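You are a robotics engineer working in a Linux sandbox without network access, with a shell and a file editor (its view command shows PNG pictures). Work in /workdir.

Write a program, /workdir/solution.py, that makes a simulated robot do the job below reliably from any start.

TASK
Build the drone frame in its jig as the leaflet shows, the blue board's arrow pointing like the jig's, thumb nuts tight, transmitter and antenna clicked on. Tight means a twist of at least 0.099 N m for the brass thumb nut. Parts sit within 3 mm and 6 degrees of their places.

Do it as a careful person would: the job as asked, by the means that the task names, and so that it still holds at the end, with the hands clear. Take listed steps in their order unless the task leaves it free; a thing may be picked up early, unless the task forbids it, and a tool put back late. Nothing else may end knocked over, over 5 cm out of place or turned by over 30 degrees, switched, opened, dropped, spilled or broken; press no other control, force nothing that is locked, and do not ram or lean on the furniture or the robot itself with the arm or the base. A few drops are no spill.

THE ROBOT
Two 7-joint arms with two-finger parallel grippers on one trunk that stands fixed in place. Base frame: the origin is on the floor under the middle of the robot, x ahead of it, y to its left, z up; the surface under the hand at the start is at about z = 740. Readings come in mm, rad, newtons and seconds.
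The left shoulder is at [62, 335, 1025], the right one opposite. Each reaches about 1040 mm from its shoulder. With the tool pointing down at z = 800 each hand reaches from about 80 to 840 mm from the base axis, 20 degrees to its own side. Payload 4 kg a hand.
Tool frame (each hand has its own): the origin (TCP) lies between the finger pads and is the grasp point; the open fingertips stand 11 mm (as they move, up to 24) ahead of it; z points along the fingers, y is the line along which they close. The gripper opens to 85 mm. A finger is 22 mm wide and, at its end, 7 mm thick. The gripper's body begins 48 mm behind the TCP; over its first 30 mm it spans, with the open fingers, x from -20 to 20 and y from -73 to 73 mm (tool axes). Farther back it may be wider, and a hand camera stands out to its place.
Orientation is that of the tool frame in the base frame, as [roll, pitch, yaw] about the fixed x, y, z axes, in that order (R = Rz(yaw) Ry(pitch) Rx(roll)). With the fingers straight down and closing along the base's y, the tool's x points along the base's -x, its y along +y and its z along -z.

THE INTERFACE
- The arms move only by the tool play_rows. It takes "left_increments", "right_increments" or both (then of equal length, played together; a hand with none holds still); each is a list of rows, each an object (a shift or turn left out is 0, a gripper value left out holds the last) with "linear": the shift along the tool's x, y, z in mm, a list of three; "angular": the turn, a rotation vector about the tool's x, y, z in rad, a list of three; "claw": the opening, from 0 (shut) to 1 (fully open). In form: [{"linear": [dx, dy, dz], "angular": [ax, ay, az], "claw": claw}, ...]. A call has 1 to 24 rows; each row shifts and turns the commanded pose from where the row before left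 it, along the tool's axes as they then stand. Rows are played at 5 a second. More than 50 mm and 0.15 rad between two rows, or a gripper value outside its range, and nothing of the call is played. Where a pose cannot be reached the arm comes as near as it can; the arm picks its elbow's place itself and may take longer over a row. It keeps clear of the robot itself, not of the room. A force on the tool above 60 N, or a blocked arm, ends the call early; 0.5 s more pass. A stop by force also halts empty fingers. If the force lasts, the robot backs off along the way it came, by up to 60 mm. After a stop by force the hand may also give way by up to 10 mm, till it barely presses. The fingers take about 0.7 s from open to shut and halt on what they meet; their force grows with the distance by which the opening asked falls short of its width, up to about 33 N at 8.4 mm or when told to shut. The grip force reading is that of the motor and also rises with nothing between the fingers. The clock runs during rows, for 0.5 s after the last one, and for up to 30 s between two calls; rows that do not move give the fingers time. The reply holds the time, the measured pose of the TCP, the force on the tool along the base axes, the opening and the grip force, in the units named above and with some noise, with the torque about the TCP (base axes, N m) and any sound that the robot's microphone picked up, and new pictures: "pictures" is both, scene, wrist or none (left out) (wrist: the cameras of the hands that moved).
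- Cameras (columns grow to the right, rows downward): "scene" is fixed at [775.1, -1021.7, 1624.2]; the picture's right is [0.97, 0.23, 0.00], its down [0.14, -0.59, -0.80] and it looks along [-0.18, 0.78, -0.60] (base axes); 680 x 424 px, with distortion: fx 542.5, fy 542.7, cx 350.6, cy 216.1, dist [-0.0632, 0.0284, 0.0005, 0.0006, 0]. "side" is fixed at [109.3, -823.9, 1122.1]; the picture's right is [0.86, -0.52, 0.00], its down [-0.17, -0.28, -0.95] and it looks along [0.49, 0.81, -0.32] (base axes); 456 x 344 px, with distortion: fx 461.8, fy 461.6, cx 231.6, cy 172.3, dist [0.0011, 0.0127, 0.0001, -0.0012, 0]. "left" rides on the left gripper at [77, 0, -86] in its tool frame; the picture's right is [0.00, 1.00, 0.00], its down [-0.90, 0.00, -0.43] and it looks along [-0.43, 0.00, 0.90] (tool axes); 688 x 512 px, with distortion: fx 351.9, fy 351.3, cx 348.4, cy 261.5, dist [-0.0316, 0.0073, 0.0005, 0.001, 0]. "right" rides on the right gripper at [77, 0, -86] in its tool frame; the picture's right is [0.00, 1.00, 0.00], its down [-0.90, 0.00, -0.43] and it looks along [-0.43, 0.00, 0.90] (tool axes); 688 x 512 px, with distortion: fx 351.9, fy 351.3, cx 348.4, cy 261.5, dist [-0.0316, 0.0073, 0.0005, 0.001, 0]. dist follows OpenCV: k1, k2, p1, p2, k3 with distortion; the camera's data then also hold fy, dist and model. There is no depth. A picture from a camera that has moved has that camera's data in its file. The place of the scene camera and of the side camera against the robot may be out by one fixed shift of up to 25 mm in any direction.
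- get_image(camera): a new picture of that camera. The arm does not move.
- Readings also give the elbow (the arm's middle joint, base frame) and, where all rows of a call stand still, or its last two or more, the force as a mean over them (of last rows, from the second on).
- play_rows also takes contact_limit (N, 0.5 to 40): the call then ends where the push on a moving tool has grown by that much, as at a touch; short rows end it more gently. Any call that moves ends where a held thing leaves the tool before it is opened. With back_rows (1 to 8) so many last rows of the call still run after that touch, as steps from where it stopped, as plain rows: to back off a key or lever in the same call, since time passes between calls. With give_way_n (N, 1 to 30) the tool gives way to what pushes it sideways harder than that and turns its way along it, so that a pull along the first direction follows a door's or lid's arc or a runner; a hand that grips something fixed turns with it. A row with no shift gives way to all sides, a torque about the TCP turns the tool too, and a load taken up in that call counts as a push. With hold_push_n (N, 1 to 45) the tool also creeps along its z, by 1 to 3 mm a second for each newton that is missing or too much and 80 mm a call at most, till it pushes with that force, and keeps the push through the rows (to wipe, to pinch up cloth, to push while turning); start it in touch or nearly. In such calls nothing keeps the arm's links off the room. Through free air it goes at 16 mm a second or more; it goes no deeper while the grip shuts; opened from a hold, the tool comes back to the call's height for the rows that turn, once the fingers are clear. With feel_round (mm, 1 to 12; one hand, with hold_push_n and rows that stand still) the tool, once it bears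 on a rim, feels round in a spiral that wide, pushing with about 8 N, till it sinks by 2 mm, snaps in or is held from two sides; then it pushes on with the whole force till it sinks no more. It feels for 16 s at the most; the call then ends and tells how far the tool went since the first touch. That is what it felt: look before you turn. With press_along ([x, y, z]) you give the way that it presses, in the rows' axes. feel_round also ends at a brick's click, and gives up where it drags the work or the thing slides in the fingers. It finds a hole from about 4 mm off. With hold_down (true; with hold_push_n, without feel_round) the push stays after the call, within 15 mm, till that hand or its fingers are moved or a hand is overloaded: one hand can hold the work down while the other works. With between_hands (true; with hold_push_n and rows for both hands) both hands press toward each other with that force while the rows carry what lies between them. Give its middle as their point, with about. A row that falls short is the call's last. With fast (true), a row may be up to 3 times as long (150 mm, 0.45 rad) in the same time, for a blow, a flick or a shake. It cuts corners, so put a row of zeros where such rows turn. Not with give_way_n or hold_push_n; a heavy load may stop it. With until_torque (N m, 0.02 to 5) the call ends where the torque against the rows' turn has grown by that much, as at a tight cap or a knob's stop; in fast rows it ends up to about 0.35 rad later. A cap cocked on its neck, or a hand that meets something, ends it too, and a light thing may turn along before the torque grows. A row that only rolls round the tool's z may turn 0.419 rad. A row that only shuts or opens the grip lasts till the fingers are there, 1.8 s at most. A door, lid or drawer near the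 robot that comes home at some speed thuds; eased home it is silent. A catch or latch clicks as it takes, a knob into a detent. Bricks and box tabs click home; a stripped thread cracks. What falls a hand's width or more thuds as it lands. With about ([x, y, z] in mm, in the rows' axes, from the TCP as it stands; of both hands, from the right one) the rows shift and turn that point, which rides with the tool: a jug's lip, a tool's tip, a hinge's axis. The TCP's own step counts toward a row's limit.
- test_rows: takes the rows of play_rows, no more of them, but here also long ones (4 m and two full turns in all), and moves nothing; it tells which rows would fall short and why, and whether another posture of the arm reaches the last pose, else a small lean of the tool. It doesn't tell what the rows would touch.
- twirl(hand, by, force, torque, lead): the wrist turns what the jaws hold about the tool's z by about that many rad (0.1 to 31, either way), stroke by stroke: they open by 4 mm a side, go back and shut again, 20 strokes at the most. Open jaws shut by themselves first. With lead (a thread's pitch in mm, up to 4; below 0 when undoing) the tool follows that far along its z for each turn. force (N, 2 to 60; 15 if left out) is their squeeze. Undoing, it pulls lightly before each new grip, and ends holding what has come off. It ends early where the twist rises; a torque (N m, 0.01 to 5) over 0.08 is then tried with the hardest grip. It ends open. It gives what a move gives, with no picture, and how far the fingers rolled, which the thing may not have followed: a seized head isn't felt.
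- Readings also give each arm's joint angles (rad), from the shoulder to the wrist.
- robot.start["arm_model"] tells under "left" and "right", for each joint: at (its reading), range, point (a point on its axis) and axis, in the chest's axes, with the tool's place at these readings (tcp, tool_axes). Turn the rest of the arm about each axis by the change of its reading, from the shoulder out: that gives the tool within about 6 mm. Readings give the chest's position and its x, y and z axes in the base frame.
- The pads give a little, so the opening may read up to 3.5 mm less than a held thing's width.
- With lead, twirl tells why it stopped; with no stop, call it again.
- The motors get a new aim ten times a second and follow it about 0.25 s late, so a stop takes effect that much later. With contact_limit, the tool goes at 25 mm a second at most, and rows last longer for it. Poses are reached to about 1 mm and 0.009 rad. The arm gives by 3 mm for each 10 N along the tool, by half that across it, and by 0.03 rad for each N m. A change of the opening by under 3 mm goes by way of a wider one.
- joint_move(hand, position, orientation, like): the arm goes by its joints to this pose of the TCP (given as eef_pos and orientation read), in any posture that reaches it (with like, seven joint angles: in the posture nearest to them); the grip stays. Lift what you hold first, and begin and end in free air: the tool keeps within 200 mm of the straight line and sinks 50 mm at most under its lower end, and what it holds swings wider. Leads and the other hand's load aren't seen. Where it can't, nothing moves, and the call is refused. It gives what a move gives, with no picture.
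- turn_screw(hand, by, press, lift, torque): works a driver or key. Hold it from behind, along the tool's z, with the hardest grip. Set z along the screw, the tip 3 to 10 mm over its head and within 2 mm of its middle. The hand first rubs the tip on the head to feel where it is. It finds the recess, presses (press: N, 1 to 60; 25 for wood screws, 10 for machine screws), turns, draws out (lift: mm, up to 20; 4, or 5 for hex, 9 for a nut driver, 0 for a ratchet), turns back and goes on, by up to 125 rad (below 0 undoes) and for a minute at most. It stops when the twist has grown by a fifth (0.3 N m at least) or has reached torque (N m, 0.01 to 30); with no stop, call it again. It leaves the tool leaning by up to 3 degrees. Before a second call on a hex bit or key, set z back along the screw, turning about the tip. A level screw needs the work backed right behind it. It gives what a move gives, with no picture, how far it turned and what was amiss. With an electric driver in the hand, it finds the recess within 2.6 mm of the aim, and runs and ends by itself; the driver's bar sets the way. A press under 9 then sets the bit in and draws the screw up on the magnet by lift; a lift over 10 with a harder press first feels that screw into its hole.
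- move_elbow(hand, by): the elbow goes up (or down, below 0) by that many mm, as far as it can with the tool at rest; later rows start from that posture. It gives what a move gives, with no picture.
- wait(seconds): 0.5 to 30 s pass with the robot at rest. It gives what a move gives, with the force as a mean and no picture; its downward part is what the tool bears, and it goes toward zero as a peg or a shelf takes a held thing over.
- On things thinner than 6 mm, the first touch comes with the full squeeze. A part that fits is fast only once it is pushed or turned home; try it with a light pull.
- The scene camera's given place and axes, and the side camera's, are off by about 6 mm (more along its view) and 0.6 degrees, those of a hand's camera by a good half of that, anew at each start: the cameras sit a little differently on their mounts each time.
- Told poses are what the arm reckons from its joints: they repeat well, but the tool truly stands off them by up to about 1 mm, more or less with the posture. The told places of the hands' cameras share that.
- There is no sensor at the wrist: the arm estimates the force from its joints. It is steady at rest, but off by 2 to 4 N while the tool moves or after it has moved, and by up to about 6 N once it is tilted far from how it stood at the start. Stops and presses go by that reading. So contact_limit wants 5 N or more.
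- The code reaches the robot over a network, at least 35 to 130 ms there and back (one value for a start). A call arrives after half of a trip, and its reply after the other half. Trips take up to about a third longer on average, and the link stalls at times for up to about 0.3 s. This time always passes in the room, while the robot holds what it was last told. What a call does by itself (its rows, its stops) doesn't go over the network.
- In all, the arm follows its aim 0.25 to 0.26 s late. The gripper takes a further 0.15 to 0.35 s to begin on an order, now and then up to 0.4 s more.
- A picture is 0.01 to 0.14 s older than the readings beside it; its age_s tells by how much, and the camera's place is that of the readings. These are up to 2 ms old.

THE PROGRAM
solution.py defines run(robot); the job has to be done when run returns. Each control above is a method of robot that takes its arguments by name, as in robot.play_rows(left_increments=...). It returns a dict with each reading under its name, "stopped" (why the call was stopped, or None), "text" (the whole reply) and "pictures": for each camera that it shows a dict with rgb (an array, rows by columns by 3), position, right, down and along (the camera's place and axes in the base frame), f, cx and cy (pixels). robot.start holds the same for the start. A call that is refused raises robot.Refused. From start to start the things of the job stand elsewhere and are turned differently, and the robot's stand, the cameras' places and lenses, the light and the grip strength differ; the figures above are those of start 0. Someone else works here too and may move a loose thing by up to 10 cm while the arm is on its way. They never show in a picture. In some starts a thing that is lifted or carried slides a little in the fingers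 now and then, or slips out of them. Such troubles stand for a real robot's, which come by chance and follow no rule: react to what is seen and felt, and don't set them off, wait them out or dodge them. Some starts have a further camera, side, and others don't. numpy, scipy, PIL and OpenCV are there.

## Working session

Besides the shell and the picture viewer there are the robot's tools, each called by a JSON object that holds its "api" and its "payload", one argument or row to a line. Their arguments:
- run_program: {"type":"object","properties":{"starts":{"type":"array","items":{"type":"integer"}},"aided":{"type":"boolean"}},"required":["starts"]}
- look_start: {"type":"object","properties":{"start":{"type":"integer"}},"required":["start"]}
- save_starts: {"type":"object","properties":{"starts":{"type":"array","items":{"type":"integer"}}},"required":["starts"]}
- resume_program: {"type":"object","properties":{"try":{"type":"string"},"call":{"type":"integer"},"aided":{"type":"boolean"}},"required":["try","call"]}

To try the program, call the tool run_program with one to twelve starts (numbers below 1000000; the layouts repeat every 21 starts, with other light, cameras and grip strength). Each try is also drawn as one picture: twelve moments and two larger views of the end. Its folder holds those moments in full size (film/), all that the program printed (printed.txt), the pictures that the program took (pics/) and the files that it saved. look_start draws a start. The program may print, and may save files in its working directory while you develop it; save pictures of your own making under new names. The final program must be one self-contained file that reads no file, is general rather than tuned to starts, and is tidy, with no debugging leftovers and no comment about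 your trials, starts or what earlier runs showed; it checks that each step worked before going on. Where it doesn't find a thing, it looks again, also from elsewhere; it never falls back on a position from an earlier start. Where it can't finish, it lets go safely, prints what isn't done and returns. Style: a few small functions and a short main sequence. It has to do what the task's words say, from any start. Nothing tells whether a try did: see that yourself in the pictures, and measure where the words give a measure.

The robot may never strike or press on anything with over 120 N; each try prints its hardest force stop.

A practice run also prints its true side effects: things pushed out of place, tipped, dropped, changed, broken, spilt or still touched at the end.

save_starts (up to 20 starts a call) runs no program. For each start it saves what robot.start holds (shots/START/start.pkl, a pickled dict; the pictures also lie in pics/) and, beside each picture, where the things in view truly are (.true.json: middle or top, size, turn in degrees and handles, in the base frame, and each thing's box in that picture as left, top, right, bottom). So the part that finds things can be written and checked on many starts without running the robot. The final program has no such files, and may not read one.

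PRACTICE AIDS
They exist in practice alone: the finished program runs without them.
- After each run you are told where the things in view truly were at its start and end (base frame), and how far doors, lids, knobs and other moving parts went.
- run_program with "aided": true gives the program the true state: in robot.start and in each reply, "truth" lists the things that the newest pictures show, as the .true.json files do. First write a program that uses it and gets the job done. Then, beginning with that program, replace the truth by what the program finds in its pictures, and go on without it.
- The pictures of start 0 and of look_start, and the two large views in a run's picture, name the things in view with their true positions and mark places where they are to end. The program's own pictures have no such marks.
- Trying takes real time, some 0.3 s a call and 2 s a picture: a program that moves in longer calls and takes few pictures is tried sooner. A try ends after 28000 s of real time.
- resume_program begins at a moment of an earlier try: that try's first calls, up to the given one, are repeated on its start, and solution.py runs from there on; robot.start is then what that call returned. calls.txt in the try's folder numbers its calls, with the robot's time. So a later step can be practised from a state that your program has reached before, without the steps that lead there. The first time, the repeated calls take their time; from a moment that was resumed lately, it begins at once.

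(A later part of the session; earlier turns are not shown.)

```bash
cd /workdir; F="#\|swung\|fits \[....\]"; G="plan|located|contact|TROUBLE|grasped" W=170 ./lg 043_start225 172 275 | grep -v "$F" ; echo;  G="plan|located|contact|TROUBLE|grasped" W=170 ./lg 043_start212 140 190; echo; G="pair|located|TROUBLE|again|fits" W=150 ./lg 043_start212 1240 1470
```

```text
175.7 located <nut [600.41 101.81 749.20 y1.4 t-0.0,-0.0]> 0.66
175.7 plan <nut [600.41 101.81 749.20 y1.4 t-0.0,-0.0]> 1.97 right [0.00 0.00 27.55 y22.5 l-0.0,-0.0] False 1
185.2 . r 5 {cl: 6} [601.90 99.00 792.50 y24.6 l1.4,0.2] g27.5 F[0.5, -0.7, -0.3] TOUCH4"}
185.2 TROUBLE the fingers do not get round the nut
201.4 plan <nut [600.68 102.41 747.78 y1.4 t0.4,1.9]> 4.57 left [2.69 1.12 29.25 y22.5 l-4.4,10.6] False 54
205.6 located <nut [601.71 102.61 748.35 y1.4 t-0.8,-4.4]> 0.67
205.6 plan <nut [601.71 102.61 748.35 y1.4 t-0.8,-4.4]> 3.61 left [2.69 1.12 29.25 y22.5 l-4.4,10.6] False 30
209.7 located <nut [601.09 102.86 748.57 y1.4 t-0.0,0.0]> 0.43
209.7 plan <nut [601.09 102.86 748.57 y1.4 t-0.0,0.0]> 3.46 left [2.69 1.12 29.25 y22.5 l-4.4,10.6] False 27
219.6 . l 5 {cl: 6} [598.40 117.00 786.80 y24.8 l-3.4,11.4] g29.1 F[-0.9, 2.1, 7.1] TOUCH5"}
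219.6 TROUBLE the fingers do not get round the nut
231.9 plan <nut [599.55 103.50 747.69 y1.4 t0.8,2.9]> 6.48 left [4.74 4.74 29.48 y45.0 l-24.3,24.3] False 87
237.3 located <nut [599.53 103.36 747.52 y1.4 t0.0,-0.0]> 0.60
237.3 plan <nut [599.53 103.36 747.52 y1.4 t0.0,-0.0]> 5.24 left [4.74 4.74 29.48 y45.0 l-24.3,24.3] False 60
241.3 located <nut [599.53 103.05 747.25 y1.4 t0.0,-0.0]> 0.68
241.3 plan <nut [599.53 103.05 747.25 y1.4 t0.0,-0.0]> 5.18 left [4.74 4.74 29.48 y45.0 l-24.3,24.3] False 61
245.6 . l 5 {cl: 6} [603.40 107.50 779.60 y46.3 l-25.1,23.5] g26.9 F[0.5, -0.8, 5.2]
245.6 TROUBLE the fingers do not get round the nut
257.2 plan <nut [599.69 103.42 747.48 y1.4 t0.7,2.2]> 7.62 right [0.00 0.00 27.55 y22.5 l-0.0,-0.0] False 98
266.6 located <nut [599.56 102.16 748.12 y1.4 t-0.0,-0.0]> 0.73
266.6 plan <nut [599.56 102.16 748.12 y1.4 t-0.0,-0.0]> 5.82 right [0.00 0.00 27.55 y22.5 l-0.0,-0.0] False 64
269.8 located <nut [599.47 102.63 748.87 y1.4 t-0.0,-0.0]> 0.65
269.8 plan <nut [599.47 102.63 748.87 y1.4 t-0.0,-0.0]> 5.82 right [0.00 0.00 27.55 y22.5 l-0.0,-0.0] False 64
274.0 . r 5 {cl: 6} [599.30 102.60 776.60 y23.9 l-0.1,-0.0] g27.2 F[1.6, 0.7, 1.5]

141.8 located <transmitter [650.68 216.01 749.21 y-34.3 t0.0,0.0]> 0.69
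141.8 plan <transmitter [650.68 216.01 749.21 y-34.3 t0.0,0.0]> 1.94 left [0.00 0.00 25.98 y0.0 l-0.0,-0.0] False 1
144.6 located <transmitter [650.77 215.92 749.06 y-34.5 t-0.0,0.0]> 0.74
144.6 plan <transmitter [650.77 215.92 749.06 y-34.5 t-0.0,0.0]> 2.06 left [0.00 0.00 25.98 y0.0 l-0.0,-0.0] False 1
153.7 . l 5 {cl: 6} [652.30 216.60 784.40 y-34.6 l-1.0,-0.0] g39.0 F[-0.5, 0.1, -0.2] TOUCH4"}
153.7 TROUBLE the fingers do not get round the transmitter
163.9 plan <transmitter [650.82 215.87 749.31 y-34.4 t-0.2,0.4]> 4.11 left [0.00 0.00 26.12 y90.0 l-0.0,-0.0] False 1
168.4 located <transmitter [650.87 216.15 748.94 y-34.7 t-0.0,0.0]> 0.72
168.4 plan <transmitter [650.87 216.15 748.94 y-34.7 t-0.0,0.0]> 2.98 left [0.00 0.00 26.12 y90.0 l-0.0,-0.0] False 1
172.3 located <transmitter [650.86 215.99 749.17 y-34.6 t-0.0,0.0]> 0.72
172.3 plan <transmitter [650.86 215.99 749.17 y-34.6 t-0.0,0.0]> 2.98 left [0.00 0.00 26.12 y90.0 l-0.0,-0.0] False 1
176.2 . l 5 {cl: 6} [651.00 215.40 774.40 y55.4 l0.0,0.0] g37.1 F[0.4, 0.3, 1.1]
177.5 grasped [-0.4, 0.0, 0.89]
185.8 . l 8 {cl: 6} [444.60 324.50 765.40 y0.1 l0.1,-0.2] g25.9 F[0.3, 0.8, 0.7] TOUCH8"}
188.1 plan <bottom plate [452.73 236.33 744.07 y-177.8 t-0.7,-3.2]> 0.24 right [42.00 0.00 35.94 y180.0 l0.0,-0.0] True 1

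1246.5 again [<top plate [428.52 123.90 741.96 y99.5 t0.6,-3.5]>]
1252.7 fits [0.70]
1252.7 fits [0.71, 0.53]
1252.7 located <middle plate [381.78 27.03 743.58 y-140.2 t-3.7,-3.9]> 0.59
1252.7 fits [0.75]
1252.7 fits [0.90, 0.84]
1252.7 located <top plate [428.26 124.01 741.57 y99.5 t0.7,-3.1]> 0.88
1252.7 EXP pair [-97.76 -44.87 1.12 y-120.4 t-3.9,2.3]
1257.2 fits [0.75, 0.54]
1257.2 located <middle plate [381.95 27.39 743.36 y-140.2 t-3.5,-4.0]> 0.75
1260.9 fits [0.70, 0.50]
1260.9 located <middle plate [381.88 27.06 743.61 y-140.2 t-3.7,-4.0]> 0.61
1273.0 fits [0.27, 0.59]
1284.1 fits [0.69]
1284.1 fits [0.75, 0.60]
1284.1 located <middle plate [416.88 94.99 743.83 y-134.9 t3.1,0.7]> 0.72
1284.1 fits [-0.00]
1284.1 fits [-0.00, 0.02]
1284.1 located <top plate [457.12 196.34 739.94 y105.2 t0.0,-0.0]> 0.01
1284.1 TROUBLE the top plate is not where it was
1294.2 again [<middle plate [416.69 94.93 743.65 y-134.9 t3.1,0.8]>]
1394.9 again [<top plate [424.15 128.04 739.76 y-79.2 t0.0,-0.3]>]
1402.4 fits [0.75]
1402.4 fits [0.75, 0.61]
1402.4 located <middle plate [416.88 95.06 743.73 y-134.9 t3.1,0.7]> 0.71
1402.4 fits [0.22]
1402.4 fits [0.83, 0.85]
1402.4 located <top plate [424.36 128.27 739.88 y-79.3 t-0.0,-0.0]> 0.82
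1402.4 EXP pair [-28.68 -17.91 -5.54 y55.6 t2.7,-1.7]
1406.7 fits [0.81, 0.66]
1406.7 located <middle plate [416.80 95.08 743.20 y-134.9 t3.1,0.5]> 0.81
1410.3 fits [0.77, 0.51]
1410.3 located <middle plate [416.81 94.94 743.54 y-134.9 t3.1,0.6]> 0.71
1422.5 fits [0.62, 0.58]
1440.7 fits [0.68]
1440.7 fits [0.69, 0.71]
1440.7 located <middle plate [460.14 -143.43 740.30 y-164.8 t-0.0,0.0]> 0.62
1440.7 fits [0.00]
1440.7 fits [-0.01, 0.02]
1440.7 located <top plate [485.37 -115.40 732.88 y-24.3 t0.0,-0.0]> 0.01
1440.7 TROUBLE the top plate is not where it was
1450.6 again [<middle plate [459.92 -143.19 739.98 y-164.8 t-0.1,0.1]>]
1460.8 again [<top plate [423.78 128.31 738.87 y100.4 t0.0,0.1]>]
1464.5 fits [0.73, 0.75]
1464.5 located <middle plate [460.12 -143.06 739.63 y-164.9 t-0.0,0.0]> 0.72
1467.3 fits [0.70, 0.72]
1467.3 located <middle plate [460.21 -143.16 739.88 y-164.9 t-0.0,0.0]> 0.66
```

```bash
cd /workdir; cat src/h_handling.py
```

```text
# ---------------------------------------------------------------- handling

# How far above its seat a part first meets what guides it.
ENTRY = {"bottom plate": 6.5, "orange arm": 46.6, "silver arm": 46.6, "middle plate": 41.6, "transmitter": 6.1,
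         "red board": 19.2, "blue board": 12.7, "spacer": 39.6, "camera": 30, "top plate": 9.6, "nut": 7.6, "antenna": 5.5}
THREAD, LEAD, TIGHT = 3.8, 0.7, 0.099
ATTEMPTS = 36


def at_rest(bench, part):
    """The part's pose if it stands level, or lies flat on the table or the jig's base."""
    centre, lean = pose(part.shape.middle), np.round(tilt(part.pose) / np.pi * 2) * np.pi / 2
    spin = unit(np.cross(Z, part.pose[:3, 2])) * (lean - tilt(part.pose))
    place = nudged(part.pose @ centre, np.r_[0, 0, 0, spin]) @ inverse(centre)
    floor = TABLE + 9 * (clearance(np.array([(*part.middle[:2], TABLE + 4)]), [bench.jig])[0] < 0)
    return raised(place, floor - lowest(part.shape, place)) if lean else place


def either_way_up(part, guesses, view, favour):
    """The guesses, for a nut also upside down. Its collar shows only faintly, so those with it in view are favoured."""
    if part.kind != "nut":
        return guesses
    sight = unit(part.middle - view.camera[:3, 3])
    flipped = [(place @ part.shape.flip, *doubt, bonus - 0.02) for place, *doubt, bonus in guesses]
    return [(place, *doubt, bonus + favour * np.clip(2 * place[:3, 2] @ sight, -1, 1))
            for place, *doubt, bonus in guesses + flipped]


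def locate(bench, part, views):
    """Refines a loose part's pose in close pictures, trusting the last one most; in doubt, it rests level."""
    for view in views[:-1]:
        view.error.expect(0.05 + 0.4 * min(norm(difference(view.tool, views[-1].tool)[3:]), 1), 0.0003, pose())
    shift, lean = (3, 3, 1.5 * len(views)), 2 / part.shape.radius
    level = ((3, 3, 0.5), (0.02, 0.02, 0.08)) if tilt(part.pose) > np.pi / 4 else (shift, (1e-3, 1e-3, 0.08))
    guesses = [(part.pose, shift, (lean, lean, 0.08), 0), (at_rest(bench, part), *level, 0.03)]
    best_fit(part, either_way_up(part, guesses, views[-1], 0.09), views, bench.things)
    if part.kind not in ("spacer", "nut"):
        part.pose = oriented(part, views, part.near(bench.things)).pose
    score = likeness(part, views[-1:], bench.things)
    trace("located", part, score)
    if score < 0.25:
        raise Failed(f"the {part.kind} is not where it was")


def pick(bench, part, seats):
    """Looks at the part from above and from close by, and takes it. Tells the plan that it went by."""
    plan, views = best_plan(bench, part, seats), []
    try:
        for _ in range(6):
            hand, near = bench.use(plan.hand), part.pose @ plan.grip.pose @ pose(-35 * Z)
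            views = [view for view in views if view.hand is hand]
            hand.open(plan.grip.width + 11 if views else 85, wait=False)
            hand.travel(near if views else vantage(hand, part, near))
            if len(views) > 1 and norm(difference(near, views[-1].tool) * (1, 1, 1, 30, 30, 30)) < 25:
                grasp(hand, part, plan.grip)
                return plan
            views.append(hand.look())
            locate(bench, part, views)
            plan = best_plan(bench, part, seats, plan, views)
        raise Failed(f"no grip on the {part.kind} is found")
    finally:
        bench.tried.append((plan.hand, part.pose @ plan.grip.pose))


def grasp(hand, part, grip):
    """Shuts the fingers on the part; thin parts are taken as deep as what they lie on allows."""
    hand.move(raised(part.pose @ grip.pose, 7), within=0.6)
    deeper = 2.0 * (grip.low < 1)
    if hand.lower(7 + deeper) - deeper > 2.5 - 1.2 * min(grip.low, 0):
        raise Failed(f"the fingers do not get round the {part.kind}")
    hand.open(0)
    if abs(hand.gap - grip.width + 1) > 3:
        raise Failed(f"the fingers missed the {part.kind}")
    slip = (inverse(part.pose @ grip.pose) @ hand.tool)[:3, 3] * (1, 0, 1)
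    hand.held, hand.hold, hand.source = part, inverse(grip.pose @ pose(slip)), part.pose
    trace("grasped", slip)


def measure_held(hand, view):
    """Refines where the part sits in the fingers; it may have slid down in them, or tipped between the pads."""
    part, place = hand.held, view.tool @ hand.hold
    guesses = [(place, (0.5, 0.3, 0.5), (0.01, 0.005, 0.015), 0.04), (place, (0.6, 0.3, 4), (0.01, 0.1, 0.015), 0)]
    pads = view.tool @ pose(Z * (fingertip(hand.gap) - 6))
    score = best_fit(part, either_way_up(part, guesses, view, 0.06), [view], frame=pads)
    trace("held", difference(inverse(view.tool) @ part.pose, hand.hold), score)
    hand.hold = inverse(view.tool) @ part.pose
    if part.pose[:3, 2] @ place[:3, 2] < 0:
        raise Failed(f"the {part.kind} is the other way up")
    return score


def lay_down(bench, hand, place):
    part = hand.held
    hand.travel(raised(place, 18) @ inverse(hand.hold))
    measure_held(hand, hand.look())
    hand.move(raised(place, 8) @ inverse(hand.hold))
    hand.lower(12)
    let_go(hand)
    part.pose, bench.tried = place, []


def let_go(hand):
    hand.open(hand.gap + 9)
    hand.move(raised(hand.aim, 45))


def line_up(bench, hand, seat):
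    """Brings the held part just over its guides, going by pictures that show both."""
    part = hand.held
    hand.travel(raised(bench.frame @ seat, ENTRY[part.kind] + 10) @ inverse(hand.hold))
    for count in range(4):
        view = hand.look()
        bench.measure(view)
        if measure_held(hand, view) < 0.18:
            raise Failed(f"the {part.kind} sits awry in the fingers")
        goal = raised(bench.frame @ seat, ENTRY[part.kind] + 2.5)
        off = norm(difference(goal, part.pose)[:3])
        trace("off", difference(goal, part.pose))
        hand.move(goal @ inverse(hand.hold), within=0.25 if count else None)
        if count and off < 2.5:
            return


def guides_of(bench, part):
    """The seat on whose guides the part already is, if any."""
    return bench.seat_of(part, ENTRY[part.kind] - 2, 0.3)


def true_up(bench, hand, seat):
    """Sets the held part straight over its seat, at about the height it has."""
    goal = bench.frame @ seat
    hand.move(raised(goal, hand.held.pose[2, 3] - goal[2, 3] + 0.5) @ inverse(hand.hold))


def push_home(bench, hand, seat):
    """Lowers the held part along its guides, and rubs it round where it sticks. A nut goes down to its thread."""
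    part, goal = hand.held, raised(bench.frame @ seat, THREAD * (hand.held.kind == "nut"))
    hand.heard = ""
    for push in (0, 9, 14, 20, 0):
        hand.lower(max(part.pose[2, 3] - goal[2, 3] + 2, 0.5), 8)
        trace("short", part.kind, part.pose[2, 3] - goal[2, 3], difference(goal, part.pose))
        if "snap" in hand.heard if part.kind in CLICKING else part.pose[2, 3] - goal[2, 3] < 1.2:
            return True
        if push:
            hand.feel_in(push, 3)
        true_up(bench, hand, seat)
    return False


def tighten(hand, seat):
    """Starts the held nut, and runs it down its thread until the twist is well over what counts as tight."""
    hand.held = None
    hand.call("twirl", by=2, lead=LEAD)
    hand.move(upright(apply(seat, Z * (THREAD + 3 + fingertip(16))), attitude(hand.aim)[3]), within=0.4)
    for _ in range(6):
        hand.call("twirl", by=31, lead=LEAD, torque=1.5 * TIGHT)
        why = hand.reply["text"].partition("stopped:")[2]
        trace("twirled", why)
        if hand.gap < 18:
            break
        if "rose to the torque" in why or any(float(twist) > 1.1 * TIGHT for twist in re.findall(r"about (\S+) N m", why)):
            return
    raise Failed("a nut does not get tight")


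def seated(bench, hand, part, seat):
    """Tells whether a new picture shows the part in its seat rather than beside it, and the right way round."""
    view = hand.look()
    bench.measure(view)
    guesses = [(bench.frame @ seat, (0.7, 0.7, 1), 0.015, 0.05), (part.pose, (4, 4, 0.5), 0.015, 0)]
    score = best_fit(part, guesses, [view], bench.things)
    part.pose = oriented(part, [view], part.near(bench.things)).pose
    trace("seated", part.kind, difference(part.pose, bench.frame @ seat), score)
    return score > 0.4 and bench.seat_of(part) is not None


def insert(bench, hand, seat):
    part = hand.held
    for again in (False, True):
        if again or guides_of(bench, part) is None:
            line_up(bench, hand, seat)
        else:
            true_up(bench, hand, seat)
        if push_home(bench, hand, seat):
            break
    else:
        raise Failed(f"the {part.kind} does not go on")
    if part.kind == "nut":
        tighten(hand, bench.frame @ seat)
    let_go(hand)
    if not (part.kind in FASTENED or seated(bench, hand, part, seat)):
        raise Failed(f"the {part.kind} does not sit right")
    trace("fastened", part.kind in FASTENED and seated(bench, hand, part, seat))
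    bench.file(part, bench.built, seat)


def swing_back(bench, arm, goal):
    """Takes the arm's motor loosely between the fingers, and leads it gently to its goal, and past it by the slack."""
    straddles = [pose((88.1, 0, 10), Z * yaw) @ pad_pose(28, 10, pitch) for yaw, pitch in product(LENGTHWISE, PITCHES)]
    hand, straddle = min(product(bench.hands, straddles), key=lambda way: way[0].strain(raised(goal @ way[1], 50)))
    bench.use(hand).open(40, wait=False)
    hand.travel(raised(arm.pose @ straddle, 16))
    hand.lower(16)
    hand.open(28.3)
    hand.play(hand.line(nudged(goal, difference(goal, arm.pose) / 4) @ straddle, 1.5), contact_limit=7)
    let_go(hand)


def square_arms(bench):
    """Swings back those arms that have turned on their studs and are not yet clamped by a nut."""
    view = bench.onlooker(bench.jig.middle).look_at(bench.jig.middle, 330)
    bench.measure(view)
    for arm, (kind, seat) in product(bench.built, bench.todo):
        if arm.kind in ARMS and kind == "nut" and np.allclose(arm.seat[:2, 3], seat[:2, 3]):
            goal = bench.frame @ arm.seat
            score = best_fit(arm, [(goal, 0.4, (0.005, 0.005, 0.04), 0)], [view], bench.things)
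            trace("EXP", "swung", difference(arm.pose, goal), score)
            if score > 0.35 and abs(difference(arm.pose, goal)[5]) > 0.025:
                swing_back(bench, arm, goal)
```

```bash
cd /workdir; ls src; wc -l src/*; grep -n "either_way_up" -r src; cat src/b_*.py | head -330
```

```text
a_geometry.py
b_parts.py
c_vision.py
d_finding.py
e_hand.py
f_bench.py
g_planning.py
h_handling.py
i_parting.py
j_main.py
  243 src/a_geometry.py
   88 src/b_parts.py
  190 src/c_vision.py
  220 src/d_finding.py
  192 src/e_hand.py
  182 src/f_bench.py
  173 src/g_planning.py
  221 src/h_handling.py
  132 src/i_parting.py
   72 src/j_main.py
 1713 total
src/h_handling.py:21:def either_way_up(part, guesses, view, favour):
src/h_handling.py:38:    best_fit(part, either_way_up(part, guesses, views[-1], 0.09), views, bench.things)
src/h_handling.py:86:    score = best_fit(part, either_way_up(part, guesses, view, 0.06), [view], frame=pads)


# ---------------------------------------------------------------- the kit

TABLE = 740.0
BED = 24.0
STUD = np.array([42.0, 21.0])
PIN = 15.25
ENDS = ((1, 1), (-1, 1))


def motor_arm(paint):
    return Shape([block("grey", 34, 0, 54, 6.29, 0, 5, 2), rod("hole", 0, 0, 2.1, 0, 5), rod("hole", -15, 0, 1.7, 0, 5),
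                  rod("metal", 88.1, 0, 14.9, 0, 5), rod(paint, 88.1, 0, 13.85, 8.2, 20.7),
                  rod("orange", 88.1, 0, 11.8, 20.7, 20.8), rod("metal", 88.1, 0, 2.5, 20.8, 34),
                  block("black", 47, 0, 27, 2.95, 5, 5.9),
                  block("black", 28.05, 0, 4.1, 6.43, 0, 5.9), block("black", 58.1, 0, 4.1, 6.43, 0, 5.9)])


SHAPES = {
    "jig": Shape([block("white", 0, 0, 124.77, 112.28, 0, 9.2, 10.5), block("grey", 0, 0, 68, 17.82, 9.2, 23.8),
                  *mirrored(block("grey", 76.2, 0, 9.1, 33.2, 9.2, 23.8), ENDS),
                  *mirrored(block("grey", 83.2, 0, 2.77, 33.9, 9.2, 28.2), ENDS),
                  *mirrored(block("grey", 86.05, 0, 0.15, 34.13, 9.2, 29.9), ENDS),
                  *fourfold(block("grey", 76.2, 31.7, 9.1, 2.2, 9.2, 28.2)),
                  *fourfold(block("grey", 76.55, 33.98, 9.45, 0.15, 9.2, 29.9)),
                  *fourfold(rod("grey", 98.57, 88.41, 10.8, 9.2, 26.8))],
                 [arrow("orange", -85, 9.2, -29.9, 3.1, 29.8, 7.1, 20.2),
                  arrow("orange", 0, 9.2, 91.1, 107.6, 120.8, 3.5, 10.2)], step=3),
    "finger pads": Shape([*mirrored(block("black", -0.8, 46.75, 9.8, 4.15, -24, 10.65)),
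                          *mirrored(block(None, 0, 58, 7.5, 8, -30, 5)), *mirrored(block(None, 0, 56, 14, 15, -60, -22))],
                         step=1),
    "leaflet": Shape([block(None, 0, 150, 211, 150, -9, 0), block(None, 0, 150, 175, 150, -120, 0),
                      block("red", -164, 137, 9, 7, 0, 0.1), block("brass", -133, 84, 7, 7, 0, 0.1),
                      block("teal", 21, 61, 8, 5, 0, 0.1), block("teal", 143, 46, 8, 5, 0, 0.1)]),
    "bottom plate": Shape([block("black", 0, 0, 80.1, 29, 0, 3, 6), *fourfold(rod("metal", *STUD, 2, 3, 49.6)),
                           *fourfold(rod("metal", 32.36, 9.51, 1.35, 3, 6.8))]),
    "orange arm": motor_arm("orange metal"),
    "silver arm": motor_arm("metal"),
    "middle plate": Shape([block("grey", 0, 0, 79.1, 28.1, 0, 2, 5.4), *fourfold(rod("hole", *STUD, 2.1, 0, 2)),
                           *fourfold(rod("brass", PIN, PIN, 1.95, 2, 21.2)),
                           *mirrored(rod("faint", -66, 10, 1.44, 2, 8.1))]),
    "transmitter": Shape([block("metal", 0, 0, 13.1, 14.1, 0, 10, 2.45), rod("brass", -5, 0, 2.5, 10, 15.5),
                          *mirrored(rod("hole", 0, 10, 1.7, 0, 10))], step=1.5),
    "red board": Shape([block("red", 0, 0, 20.6, 20.6, 0, 6.5, 4.35), *fourfold(rod("hole", PIN, PIN, 2.05, 0, 6.5))]),
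    "blue board": Shape([block("blue", 0, 0, 19.46, 19.46, 3.1, 5, 3), block("metal", -16, 0, 3.54, 4.27, 5, 7),
                         *fourfold(rod("white", PIN, PIN, 3.8, 0, 7.5)), *fourfold(rod("hole", PIN, PIN, 2.2, 0, 7.5)),
                         *mirrored(block("white", 0, 16.5, 9, 3, 3.1, 7.7))],
                        [arrow("white", 0, 5.1, -6.24, 5.87, 16.08, 2.77, 7.74)]),
    "spacer": Shape([rod("purple", 0, 0, 5.25, 0, 30), rod("hole", 0, 0, 2.35, 0, 30)], step=1.2),
    "camera": Shape([*mirrored(rod("orange", 0, 21, 8.44, 0, 17.2)), *mirrored(rod("hole", 0, 21, 5.93, 0, 17.2)),
                     *mirrored(block("orange", 15.1, 13.6, 8.86, 2.8, 0, 17.2)), block("black", 13, 0, 8.7, 10.6, 0.5, 18.7),
                     block(None, 27.5, 0, 5, 6.5, 3.5, 16.5)], step=1.5),
    "top plate": Shape([block("grey", 0, 0, 52.1, 28.1, 0, 2, 5.4), block("teal", 0, 0, 25.85, 17.93, 2, 3.7, 0.5),
                        *fourfold(rod("hole", *STUD, 2.1, 0, 2))]),
    "nut": Shape([rod("brass", 0, 0, 7.55, 3, 10.9), rod("brass", 0, 0, 5.7, 0, 3), rod("hole", 0, 0, 2.35, 0, 10.9)],
                 step=1.2),
    "antenna": Shape([rod("brass", 0, 0, 5.9, 0, 12.8), rod("black", 0, 0, 1.75, 12.8, 43.7),
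                      rod("red", 0, 0, 7.6, 43.7, 56.3)], step=1.5, sharp=0.7),
}
# How many ways round a part fits its seat.
WAYS = {"bottom plate": 2, "top plate": 2, "red board": 4, "spacer": 16, "nut": 16, "antenna": 16}
ARMS = ("orange arm", "silver arm")
CLICKING = ("transmitter", "antenna")
FASTENED = (*CLICKING, "nut")


def ways_round(kind, seat):
    return [seat @ turn(Z * yaw) for yaw in np.linspace(0, 2 * np.pi, WAYS.get(kind, 1), endpoint=False)]


def fingertip(gap):
    """How far the fingertips stand ahead of the TCP."""
    return np.sqrt(57.5 ** 2 - (gap / 2 - 5.7) ** 2) - 32.9


@cache
def gripper(gap, whole=True):
    """The hand in the tool frame, or just as much of it as its own camera sees."""
    tip, inner = fingertip(gap), gap / 2
    pieces = [piece for half_x, near, far, low, high in (
        (11, inner, inner + 7.3, tip - 37.5, tip), (7.5, inner + 7, inner + 13, tip - 22, tip - 6.5),
        (8, inner + 7, inner + 17, tip - 38, tip - 22),
        (14, inner + 1, inner + 23, tip - 44, tip - 37), (15, inner + 3, inner + 32, tip - 56, tip - 44),
        (20, inner + 4, min(inner + 42, 73), -60, tip - 52), (20, 0, 60, -100, -48))
        for piece in mirrored(block(None, 0, (near + far) / 2, half_x, (far - near) / 2, low, high))]
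    body = [rod(None, 0, 0, 45, -260, -100), block(None, 68, 0, 31, 22, -165, -82), block(None, -43, 0, 12, 20, -120, -82)]
    return Shape(pieces + body * whole)
```

```bash
cd /workdir; cat src/e_hand.py; cat src/g_planning.py
```

```text
# ---------------------------------------------------------------- moving

DOWN = turn(X * np.pi)
CRUISE = TABLE + 130
UPPER_ARM, FOREARM, WRIST, REACH = 420.8, 314.4, 309.5, 724.0
POSTURE = [0, 0.5, 0, 1.5, 0, 1.1, 0]


def upright(position, yaw, lean=(0, 0, 0)):
    """A tool pose with the fingers down and the camera on the side that yaw points to, then leaned."""
    return pose(position, lean) @ turn(Z * yaw) @ DOWN


def attitude(tool):
    """The position, yaw and lean that make this tool pose."""
    lean = swing(-Z, tool[:3, 2])
    level = turn(-lean) @ tool
    return np.r_[tool[:3, 3], np.arctan2(level[1, 0], level[0, 0]), lean]


def raised(frame, by):
    return pose(Z * by) @ frame


class Hand:
    """One arm. Its aim is the pose it was last told, tool the pose it reads, hold the held part's pose in the tool."""

    def __init__(self, robot, side):
        self.robot, self.side, self.heard = robot, side, ""
        self.held = self.hold = self.source = None
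        self.note(robot.start)
        model = robot.start["arm_model"][side]
        self.shoulder = np.add(robot.start["chest position"], model["point"][1])
        self.sense = np.sign(model["axis"][6][2])
        self.aim, self.claw, self.fence, self.stuck = self.tool, 1.0, 720.0, False
        self.mount = inverse(self.tool) @ camera_pose(robot.start["pictures"][side])
        self.mounting = Guess(pose(), 1e-4, 1e-6)
        self.rest = upright((500, 1.5 * self.shoulder[1], TABLE + 200), 0)

    def note(self, reply):
        position, angles, self.gap, self.force, self.joints = (np.array(reply[f"{self.side}_{name}"])[()] for name in (
            "eef_pos", "orientation", "finger_gap", "wrist_force", "joint angles"))
        self.tool = pose(position, Rotation.from_euler("xyz", angles).as_rotvec())
        self.reply, self.heard = reply, self.heard + str(reply.get("heard", ""))
        if self.held:
            self.held.pose = self.tool @ self.hold

    def order(self, control, **arguments):
        try:
            self.note(getattr(self.robot, control)(**arguments))
        except self.robot.Refused as refusal:
            self.aim = self.tool
            raise Failed(f"{control} was refused: {refusal}") from None

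    def call(self, control, **arguments):
        self.order(control, hand=self.side, **arguments)
        trace("play", self, control, arguments)
        self.aim, self.claw = self.tool, min(self.gap / 85, 1.0) if control == "twirl" else self.claw

    def play(self, poses, **options):
        """Goes through the poses, one a row. Tells whether nothing stopped it."""
        for first in range(0, len(poses), 24):
            rows = []
            for goal in poses[first:first + 24]:
                step, self.aim = difference(inverse(self.aim) @ goal, pose()), goal
                rows.append({"linear": step[:3].round(4).tolist(), "angular": step[3:].round(6).tolist(),
                             "claw": self.claw})
            self.order("play_rows", **{f"{self.side}_increments": rows}, **options)
            trace("play", self, len(rows), options)
            if self.held and (self.gap < 85 * self.claw + 0.8 or "left the tool" in str(self.reply["stopped"])):
                part, self.held, self.aim = self.held, None, self.tool
                raise Failed(f"the {part.kind} slipped out of the fingers")
            if self.reply["stopped"] or norm(difference(self.aim, self.tool) * (1, 1, 1, 200, 200, 200)) > 15:
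                self.aim, self.stuck = self.tool, not self.reply["stopped"] and not options
                return False
        return True

    def line(self, goal, stride=45.0):
        step = difference(goal, self.aim)
        count = int(max(norm(step[:3]) / stride, norm(step[3:]) / 0.14)) + 1
        return [nudged(self.aim, step * (k + 1) / count) for k in range(count)]

    def move(self, goal, within=None):
        """Goes straight to the goal through free air; if asked, corrects until it is that near."""
        for _ in range(8 if within else 1):
            if not self.play(self.line(goal)):
                raise Failed(f"the {self.side} arm was stopped")
            self.aim = nudged(self.aim, difference(self.tool, self.aim) * np.repeat((0.55, 0.2), 3))
            if norm(difference(goal, self.tool)[:2]) < (within or 0):
                break

    def lower(self, by, limit=6, stride=2.0):
        """Goes down by so much, or until it touches. Tells how far it fell short."""
        goal, bottom = raised(self.aim, -by), self.tool[2, 3] - by
        self.play(self.line(goal, max(stride, abs(by) / 22)) + [goal], contact_limit=limit)
        return self.tool[2, 3] - bottom

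    def feel_in(self, push, width):
        """Rubs the held part round on what it rests on, until it sinks."""
        self.play([self.aim] * 2, hold_push_n=push, feel_round=width, press_along=(-self.aim[2, :3]).tolist())
        self.aim = self.tool

    def azimuth(self, point):
        return np.arctan2(point[1] - self.shoulder[1], point[0] - self.shoulder[0])

    def wrist(self, tools):
        return tools[..., :3, 3] - WRIST * tools[..., :3, 2] - self.shoulder

    def strain(self, tools):
        """How awkward these tool poses are for the arm with its elbow up; 99 or more where it cannot take them."""
        wrist, (x, y, z) = self.wrist(tools), np.moveaxis(tools[..., :3, :3], -1, 0)
        reach, side = norm(wrist), unit(np.cross(Z, wrist))
        along = np.clip((reach ** 2 + FOREARM ** 2 - UPPER_ARM ** 2) / (2 * reach * FOREARM), -1, 1)[..., None]
        forearm = along * unit(wrist) + np.sqrt(1 - along ** 2) * np.cross(side, unit(wrist))
        hinge = unit(np.cross(forearm, z))
        lean, twist, flex = angle(-Z, z), angle(side, hinge), angle(forearm, z)
        roll = np.maximum(angle(hinge, -y), np.abs(np.arctan2((x * side).sum(-1), -(y * side).sum(-1))))
        own, other = norm(wrist[..., :2]), norm(wrist[..., :2] + (0, 2 * self.shoulder[1]))
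        cramped = np.maximum(380 - np.minimum(own, other + 40), 0) / 100 + np.maximum(0.5 - flex, 0) / 0.3
        barred = (reach > REACH) | (reach < 245) | (other < 240) | (lean > 1.1) | (roll > 2.7) | (twist > 1.7) | (flex > 1.95)
        return 1.3 * lean ** 2 + twist ** 2 / 2 + (roll / 2.8) ** 4 + (1 + lean) * cramped ** 2 + 99 * barred

    def drawn_in(self, tool):
        """The pose, pulled toward the shoulder if it is out of reach."""
        wrist = self.wrist(tool)
        return pose(-unit(wrist * (1, 1, 0)) * max(norm(wrist) - REACH - 4, 0)) @ tool

    def travel(self, goal):
        """Goes up, over and down to the goal, this side of the fence, turning the way that the wrist can."""
        self.straighten()
        start, end = attitude(self.aim), attitude(goal)
        roll = self.sense * self.joints[6] - self.azimuth(end) + self.azimuth(start)
        end[3] = start[3] + wrapped(roll + end[3] - start[3]) - roll
        stops = np.array([start] * 3 + [end] * 3)
        stops[1:5, 2] = max(start[2], end[2])
        if norm(end[:2] - start[:2]) > 12 or norm(end[3:] - start[3:]) > 0.12:
            hang = self.tool[2, 3] - self.held.skin[:, 2].min() if self.held else 0
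            stops[1:5, 2] = max(stops[1, 2], CRUISE, CRUISE + hang - 38)
            stops[2:4, 0] = np.minimum(stops[2:4, 0], self.fence)
        poses = []
        for a, b in zip(stops, stops[1:]):
            spin = abs(b[3] - a[3]) + norm(b[4:] - a[4:])
            count = int(np.ceil(max(norm(b[:3] - a[:3]) / (28 if self.held else 45), spin / 0.145)))
            poses += [self.drawn_in(upright(p[:3], p[3], p[4:])) for p in np.linspace(a, b, count + 1)[1:]]
        if not self.play(poses):
            raise Failed(f"the {self.side} arm does not get there")
        self.aim = nudged(self.aim, difference(self.tool, self.aim) * np.repeat((0.7, 0.4), 3))

    def straighten(self):
        """Lifts an elbow that has drifted; an arm that is wound up or at its limits takes its resting posture."""
        if abs(self.joints[2]) > 0.75:
            with suppress(Failed):
                self.call("move_elbow", by=150)
        if self.stuck or not self.held and (np.abs(self.joints[:5:2]).max() > 2.1 or self.joints[5] < 0):
            clear = pose((min(self.fence - self.aim[0, 3], 0), 0, max(CRUISE + 100 - self.aim[2, 3], 0))) @ self.aim
            self.play(self.line(raised(self.aim, 40)))
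            self.play(self.line(self.drawn_in(clear)))
            self.stuck = False
            self.call("joint_move", position=(self.rest[:3, 3] + 40 * Z).tolist(), orientation=[np.pi, 0, 0], like=POSTURE)

    def retreat(self):
        """Loosens the fingers and rises."""
        if self.claw * 85 < self.gap - 1 or self.gap < 4:
            self.open(self.gap + 9)
        if self.aim[2, 3] < CRUISE - 1:
            self.play(self.line(self.drawn_in(raised(self.aim, CRUISE - self.aim[2, 3]))))

    def park(self):
        if norm(difference(self.rest, self.tool)) > 30:
            self.travel(self.rest)

    def open(self, gap, wait=True):
        self.claw, self.held = float(np.clip(gap / 85, 0, 1)), None
        self.play([self.aim] * 2 * wait)

    def look(self):
        self.play([self.aim])
        picture = self.robot.get_image(camera=self.side)["pictures"][self.side]
        trace("picture", self, picture)
        return View(self, picture)

    def look_at(self, point, away, yaw=0.0):
        """Takes a picture of a point from that far, leaning outward as much as the reach demands."""
        for lean in np.arange(0, 1, 0.1):
            tool = upright((0, 0, 0), yaw, lean * unit(np.cross(point - self.shoulder, Z)))
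            tool = pose(point - apply(tool, self.mount[:3, 3] + away * unit(Z - 0.2 * X))) @ tool
            if norm(self.wrist(tool)) < REACH - 30 and tool[0, 3] < self.fence + 0.5 * (tool[2, 3] - CRUISE - 40):
                break
        self.travel(raised(tool, max(CRUISE - tool[2, 3], 0)))
        return self.look()


# ---------------------------------------------------------------- choosing grips

LENGTHWISE, CROSSWISE, ANY_WAY = (0, np.pi), (np.pi / 2, -np.pi / 2), tuple(np.arange(16) * np.pi / 8)
ARM_HOLDS = [(12, 0, LENGTHWISE, 12.6, 0.8, 5, 0), (43, 0, LENGTHWISE, 12.6, 0.8, 5, 1), (88.1, 0, ANY_WAY, 29.8, 1.5, 20, 2),
             (88.1, 0, CROSSWISE, 27.7, 9, 28, 2.5)]

# Where a part can be held: x, y, the hand's yaws, width, height of the fingertips and of the part there, drawback.
HOLDS = {"bottom plate": [(x, 0, [yaw], 46, 14, 49, 0.5 + x * np.cos(yaw) / 84) for x in (-42, 42) for yaw in LENGTHWISE],
         "middle plate": [*((x, 0, LENGTHWISE, 34.4, 6, 21, 0) for x in (-PIN, PIN)),
                          *((0, y, CROSSWISE, 34.4, 6, 21, 0) for y in (-PIN, PIN)), (0, 0, ANY_WAY[2::4], 47, 7, 21, 0.5)],
         "top plate": [(x, 0, LENGTHWISE, 56.2, -4, 2, abs(x) / 30) for x in range(-42, 43, 7)],
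         "orange arm": ARM_HOLDS, "silver arm": ARM_HOLDS,
         "transmitter": [(0, 0, LENGTHWISE, 28.2, 2, 10, 0), (0, 0, CROSSWISE, 26.2, 2, 10, 0.5)],
         "red board": [(0, 0, LENGTHWISE + CROSSWISE, 41.2, 0.8, 6.5, 0)],
         "blue board": [(0, 0, LENGTHWISE, 39, 0.8, 7.7, 0), (0, 0, CROSSWISE, 39, 0.8, 6, 1)],
         "spacer": [(0, 0, ANY_WAY, 10.9, 15, 30, 0)], "nut": [(0, 0, ANY_WAY, 16, 3, 10.5, 0)],
         "camera": [(0, 0, LENGTHWISE, 58.8, 5, 18, 0), (21.5, 0, LENGTHWISE, 32.8, 5, 18, 1),
                    *((0, y, CROSSWISE, 16.8, 3, 18, 2) for y in (-28.5, 28.5))],
         "antenna": [(0, 0, ANY_WAY, 16, 41, 56, 0)]}
PITCHES = (0, 0.2, -0.2, 0.4, -0.4, 0.6, -0.6, 0.8, -0.8, 1.0, -1.0)
DETOUR = 3.0

Grip = namedtuple("Grip", "number pose width low drawback")
Plan = namedtuple("Plan", "cost hand grip seat")


@cache
def pad_pose(width, height, pitch):
    """The pitched tool pose that has the pads' lowest corner at z = 0 and, up to that height, their middle at x = 0."""
    pitched = turn(Y * pitch) @ DOWN
    pad = apply(pitched, [(a, 0, fingertip(width) - b) for a in range(-11, 12) for b in range(30)])
    bottom = pad[:, 2].min()
    return pose((-pad[pad[:, 2] < bottom + height, 0].mean(), 0, -bottom)) @ pitched


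def grips(part):
    """Tool poses in the part's frame. A toppled part is taken at the same spots, from the side that now is up.

    A thin edge is always taken with the pads' corners, as their rounded ends would ride over it.
    """
    found, toppled, floor = [], bool(tilt(part.pose) > 0.6), part.skin[:, 2].min()
    for x, y, yaws, width, low, high, drawback in HOLDS[part.kind]:
        for yaw in np.add(yaws, np.arctan2(*part.pose[2, 1::-1]) * (toppled and yaws is ANY_WAY)):
            spot, height, over = pose((x, y, low), Z * yaw), high - low, low
            if toppled:
                spot = spot @ pose(Z * height / 2, Y * np.arctan2(*(part.pose @ spot)[2, ::2]))
                level = (part.pose @ spot)[2, 3] - floor
                depth = np.clip(level - 0.8, 2, 7)
                spot, height, over = spot @ pose(-Z * depth), round(1.5 * depth), level - depth
            for pitch, aside in [*product(PITCHES[low < 0:], [0]), *product(PITCHES[:3], [-6, 6] * toppled)]:
                tool = spot @ pose(X * aside) @ pad_pose(width, height, pitch)
                found.append(Grip(len(found), tool, width, over, drawback + abs(pitch) + abs(aside) / 12))
    return found


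def upset(kind, grip):
    """How far from upright a part that is held so is laid down: not at all, so little that it rights itself, or on its side."""
    lean, most = np.pi - tilt(grip), 1.08 if grip[2, 0] > 0 else 0.86
    least = max(lean - most, 0) + 0.03 * (lean > most)
    return least if least < (0.1 if kind in ("spacer", "antenna") else 0.4) else np.clip(1.3, least, lean)


def crowding(tool, gap, things):
    """How far the hand cuts into the room it should keep; it keeps the more, the farther from its fingertips."""
    hand, tip = gripper(round(gap)), fingertip(gap)
    things = [thing for thing in things if norm(thing.middle - tool[:3, 3]) < thing.shape.radius + 130]
    skin = np.r_[hand.skin[::7], hand.skin[hand.skin[:, 2] > tip - 8]]
    own = apply(tool, skin)
    others = apply(inverse(tool), np.vstack([thing.skin[::2] for thing in things if thing.shape.radius < 100] + [Z]))
    room = np.r_[np.minimum(clearance(own, things), own[:, 2] - TABLE), distance(hand.solids, others)]
    return max(np.max(np.clip((tip - np.r_[skin[:, 2], others[:, 2]] - 12) / 12, 0, 10) - room), 0)


def hindrance(bench, tool, grip, views):
    """The cost of what the hand would meet there: known things, other things, and wood right under the fingertips."""
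    cut = crowding(tool, grip.width + 11, bench.things)
    soles = apply(tool, [(x, side * (grip.width / 2 + y), fingertip(grip.width) - 3)
                         for x, y, side in product(range(-13, 14, 2), (5, 11), (-1, 1))])
    clutter = np.sqrt(bench.clutter(apply(tool, gripper(round(grip.width + 11)).skin[::3]))) + bench.clutter(soles) / 2
    wood = np.mean([view.paint_at(soles, "wood") > 0.5 for view in views]) if len(views) and grip.low < 0 else 0
    return cut * (cut + 1) + clutter / 5 + 12 * wood


def best_plan(bench, part, seats, last=None, views=()):
    """The handiest way to take a part: straight to one of the seats, or else to lay it down somewhere."""
    choices = grips(part)
    numbers, poses, _, _, drawbacks = map(np.array, zip(*choices))
    leans, tools = np.pi - tilt(poses), part.pose @ poses
    awry = 5 * leans + 99 * (leans > (0.01 if part.kind in FASTENED else 0.41))
    detour = DETOUR + np.minimum(leans, 1) ** 2 + 4 * np.array([upset(part.kind, grip) for grip in poses])
    plans = []
    for hand in bench.hands:
        taking = drawbacks + hand.strain(tools) + 0.3 * (norm(difference(hand.rest, hand.tool)) < 30)
        for used, tool in bench.tried:
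            apart = norm(tools[:, :3, 3] - tool[:3, 3])
            taking += ((tools[:, :3, 1] @ tool[:3, 1]) ** 6 * (1 + (apart < 3)) + 0.4 * (used is hand)) * (apart < 20)
        taking -= 0.8 * (numbers == last.grip.number) + 0.4 if last and hand is last.hand else 0
        for goal in [*seats, None]:
            costs = taking + (detour if goal is None else awry + hand.strain(bench.frame @ goal @ poses))
            plans += [Plan(cost, hand, grip, goal) for cost, grip in zip(costs, choices) if cost < 90]
    best, at_pick = Plan(90, None, None, None), {}
    for plan in sorted(plans, key=lambda plan: plan.cost):
        grip = plan.grip
        if plan.cost >= best.cost:
            break
        if grip.number not in at_pick:
            at_pick[grip.number] = hindrance(bench, part.pose @ grip.pose, grip, views)
        cost = plan.cost + at_pick[grip.number]
        if cost < best.cost and plan.seat is not None:
            cost += 2 * crowding(bench.frame @ plan.seat @ grip.pose, grip.width + 8, bench.things) ** 2
        best = min(best, plan._replace(cost=cost - 0.1), key=lambda plan: plan.cost)
    trace("plan", part, best.cost, best.hand and best.hand.side, best.grip and best.grip.pose, best.seat is not None, len(at_pick))
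    if not best.hand:
        raise Failed(f"the {part.kind} cannot be gripped")
    return best


def vantage(hand, part, near):
    """A high tool pose that shows the part from as different a side as can be from the pose near it."""
    def merit(tool):
        camera = tool @ hand.mount
        local = apply(inverse(camera), part.skin)
        behind = hidden(gripper(85, False).solids, apply(inverse(tool), part.skin), (hand.mount @ hand.mounting.pose)[:3, 3])
        seen = ((np.abs(local[:, :2]) < local[:, 2:] * (0.85, 0.6)).all(1) & ~behind).mean()
        parallax = norm(unit(camera[:3, 3] - part.middle) - unit((near @ hand.mount)[:3, 3] - part.middle))
        return 2 * seen + parallax - 9 * (hand.strain(tool) > 90 or tool[0, 3] > max(hand.fence, near[0, 3]))

    sideways = (-70, -35, 0, 35, 70) if near[0, 3] < hand.fence else (0,)
    return max((pose((x, y, CRUISE - near[2, 3])) @ near for x, y in product(range(-105, 71, 35), sideways)), key=merit)


def vacant(bench, load, tools, things, room):
    """Tells whether the table is bare under and round these points, and nothing is in the way of these (tool, gap)."""
    ground = load * (1, 1, 0) + Z * (TABLE + 1)
    return clearance(ground, things).min() > room \
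        and not bench.clutter(np.vstack([ground + (*corner * room / 2, 0) for corner in CORNERS] + [ground])) \
        and all(crowding(tool, gap + 3, things) < 4 and bench.clutter(apply(tool, gripper(round(gap)).skin[::3])) < 40 - room
                for tool, gap in tools)


def free_place(bench, hand, aside=False):
    """A pose for the held part on bare table, between the hands or aside: upright, or else with its top toward them."""
    part, grip, fingers = hand.held, inverse(hand.hold), gripper(round(hand.gap + 9)).skin
    others = [thing for thing in bench.things if thing is not part]
    stance = turn(unit(swing(grip[:3, 2], -Z)) * upset(part.kind, grip)) @ pose(-part.shape.middle)
    height = TABLE - apply(stance, np.vstack([part.shape.skin, apply(grip, fingers)]))[:, 2].min()
    places = np.array([pose((x, y, height), Z * yaw) @ stance
                       for x, y, yaw in product(range(320, 720, 25), range(-350, 351, 25), ANY_WAY)])
    handy = (450, hand.shoulder[1] * aside)
    costs = norm(places[:, :2, 3] - handy) / 150 + hand.strain(places @ grip) + 1.5 * places[:, 0, 2]
    for room, place in product((30, 14), places[np.argsort(costs)][:(costs < 90).sum()]):
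        if vacant(bench, apply(place, part.shape.skin[::3]), [(place @ grip, hand.gap + 9)], others, room):
            return place
    return hand.source


def lying_on(bench, part):
    """A loose part that clearly lies on this one, if there is one."""
    base = part.shape.solids[:1]
    for other in part.near(bench.loose, 0):
        underside = apply(inverse(part.pose), other.skin[other.shape.skin[:, 2] == 0])
        over = plan_distance(base, *underside.T[:2]) < 0
        if over.mean() > 0.03 and underside[over, 2].mean() > base[0, 6] - 0.5 and tilt(part.pose) < 0.6:
            return other
    return None


def in_the_way(bench):
    """A loose part that stands where the frame is to be built, if there is one."""
    frame = [Thing(kind, bench.jig.pose @ seat) for kind, seat in bench.todo if kind in ("bottom plate", *ARMS)]
    return next((part for part in bench.loose if part.shape.radius < 40 and clearance(part.skin, frame).min() < 25), None)
```

```bash
cd /workdir; ls runs | tail -12; ./lg $(ls -d runs/043*228* | head -1) 120 200 | cut -c1-260 | head -60
```

```text
042_start208
042_start209
043_start201
043_start212
043_start213
043_start217
043_start218
043_start223
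043_start225
043_start226
043_start228
043_start229Traceback (most recent call last):
  File "/workdir/./lg", line 7, in <module>
    for l in open(glob.glob(f'/workdir/runs/*{sys.argv[1]}')[-1]+'/log.txt' if '_' in sys.argv[1] else sorted(glob.glob(f'/workdir/runs/*_start{sys.argv[1]}'))[-1]+'/log.txt'):
                  ~~~~~~~~~~~~~~~~~~~~~~~~~~~~~~~~~~~~~~~~~~^^^^
IndexError: list index out of range
```

```bash
cd /workdir; ./tr 043 | cut -c1-220 | head -120
```

```text
== 201: ; s16 nut is not where it was @988 | end 1726.6 s19
== 212: ; s0 fingers do not get round the transmitter @153; s5 top plate is not where it was @1284,1440 | end 2756.4 s19
== 213: ; s2 orange arm slipped @291; s3 silver arm slipped @370; s16 nut slipped @1091 | end 1989.8 s19
== 217:  | end 3466.5 s19
== 218: ; s2 orange arm slipped @272; s2 orange arm is not where it was @312; s7 red board slipped @617; s7 fingers do not get round the red board @638; s18 nut slipped @1695 | end 2036.0 s19
== 223: ; s16 nut is the other way up @992 | end 1824.8 s19
== 225: ; s0 fingers do not get round the nut @185,219,245; s14 top plate slipped @882 | end 1948.2 s19
== 226: ; s3 silver arm is not where it was @295 | end 2928.6 s19
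== 228: ; s0 right arm was stopped @177; s13 camera is not where it was @2581; s16 nut is the other way up @2970,2979,3510,3520 | end 3845.8 s19
== 229: ; s15 nut is not where it was @1138 | end 2156.4 s19
```

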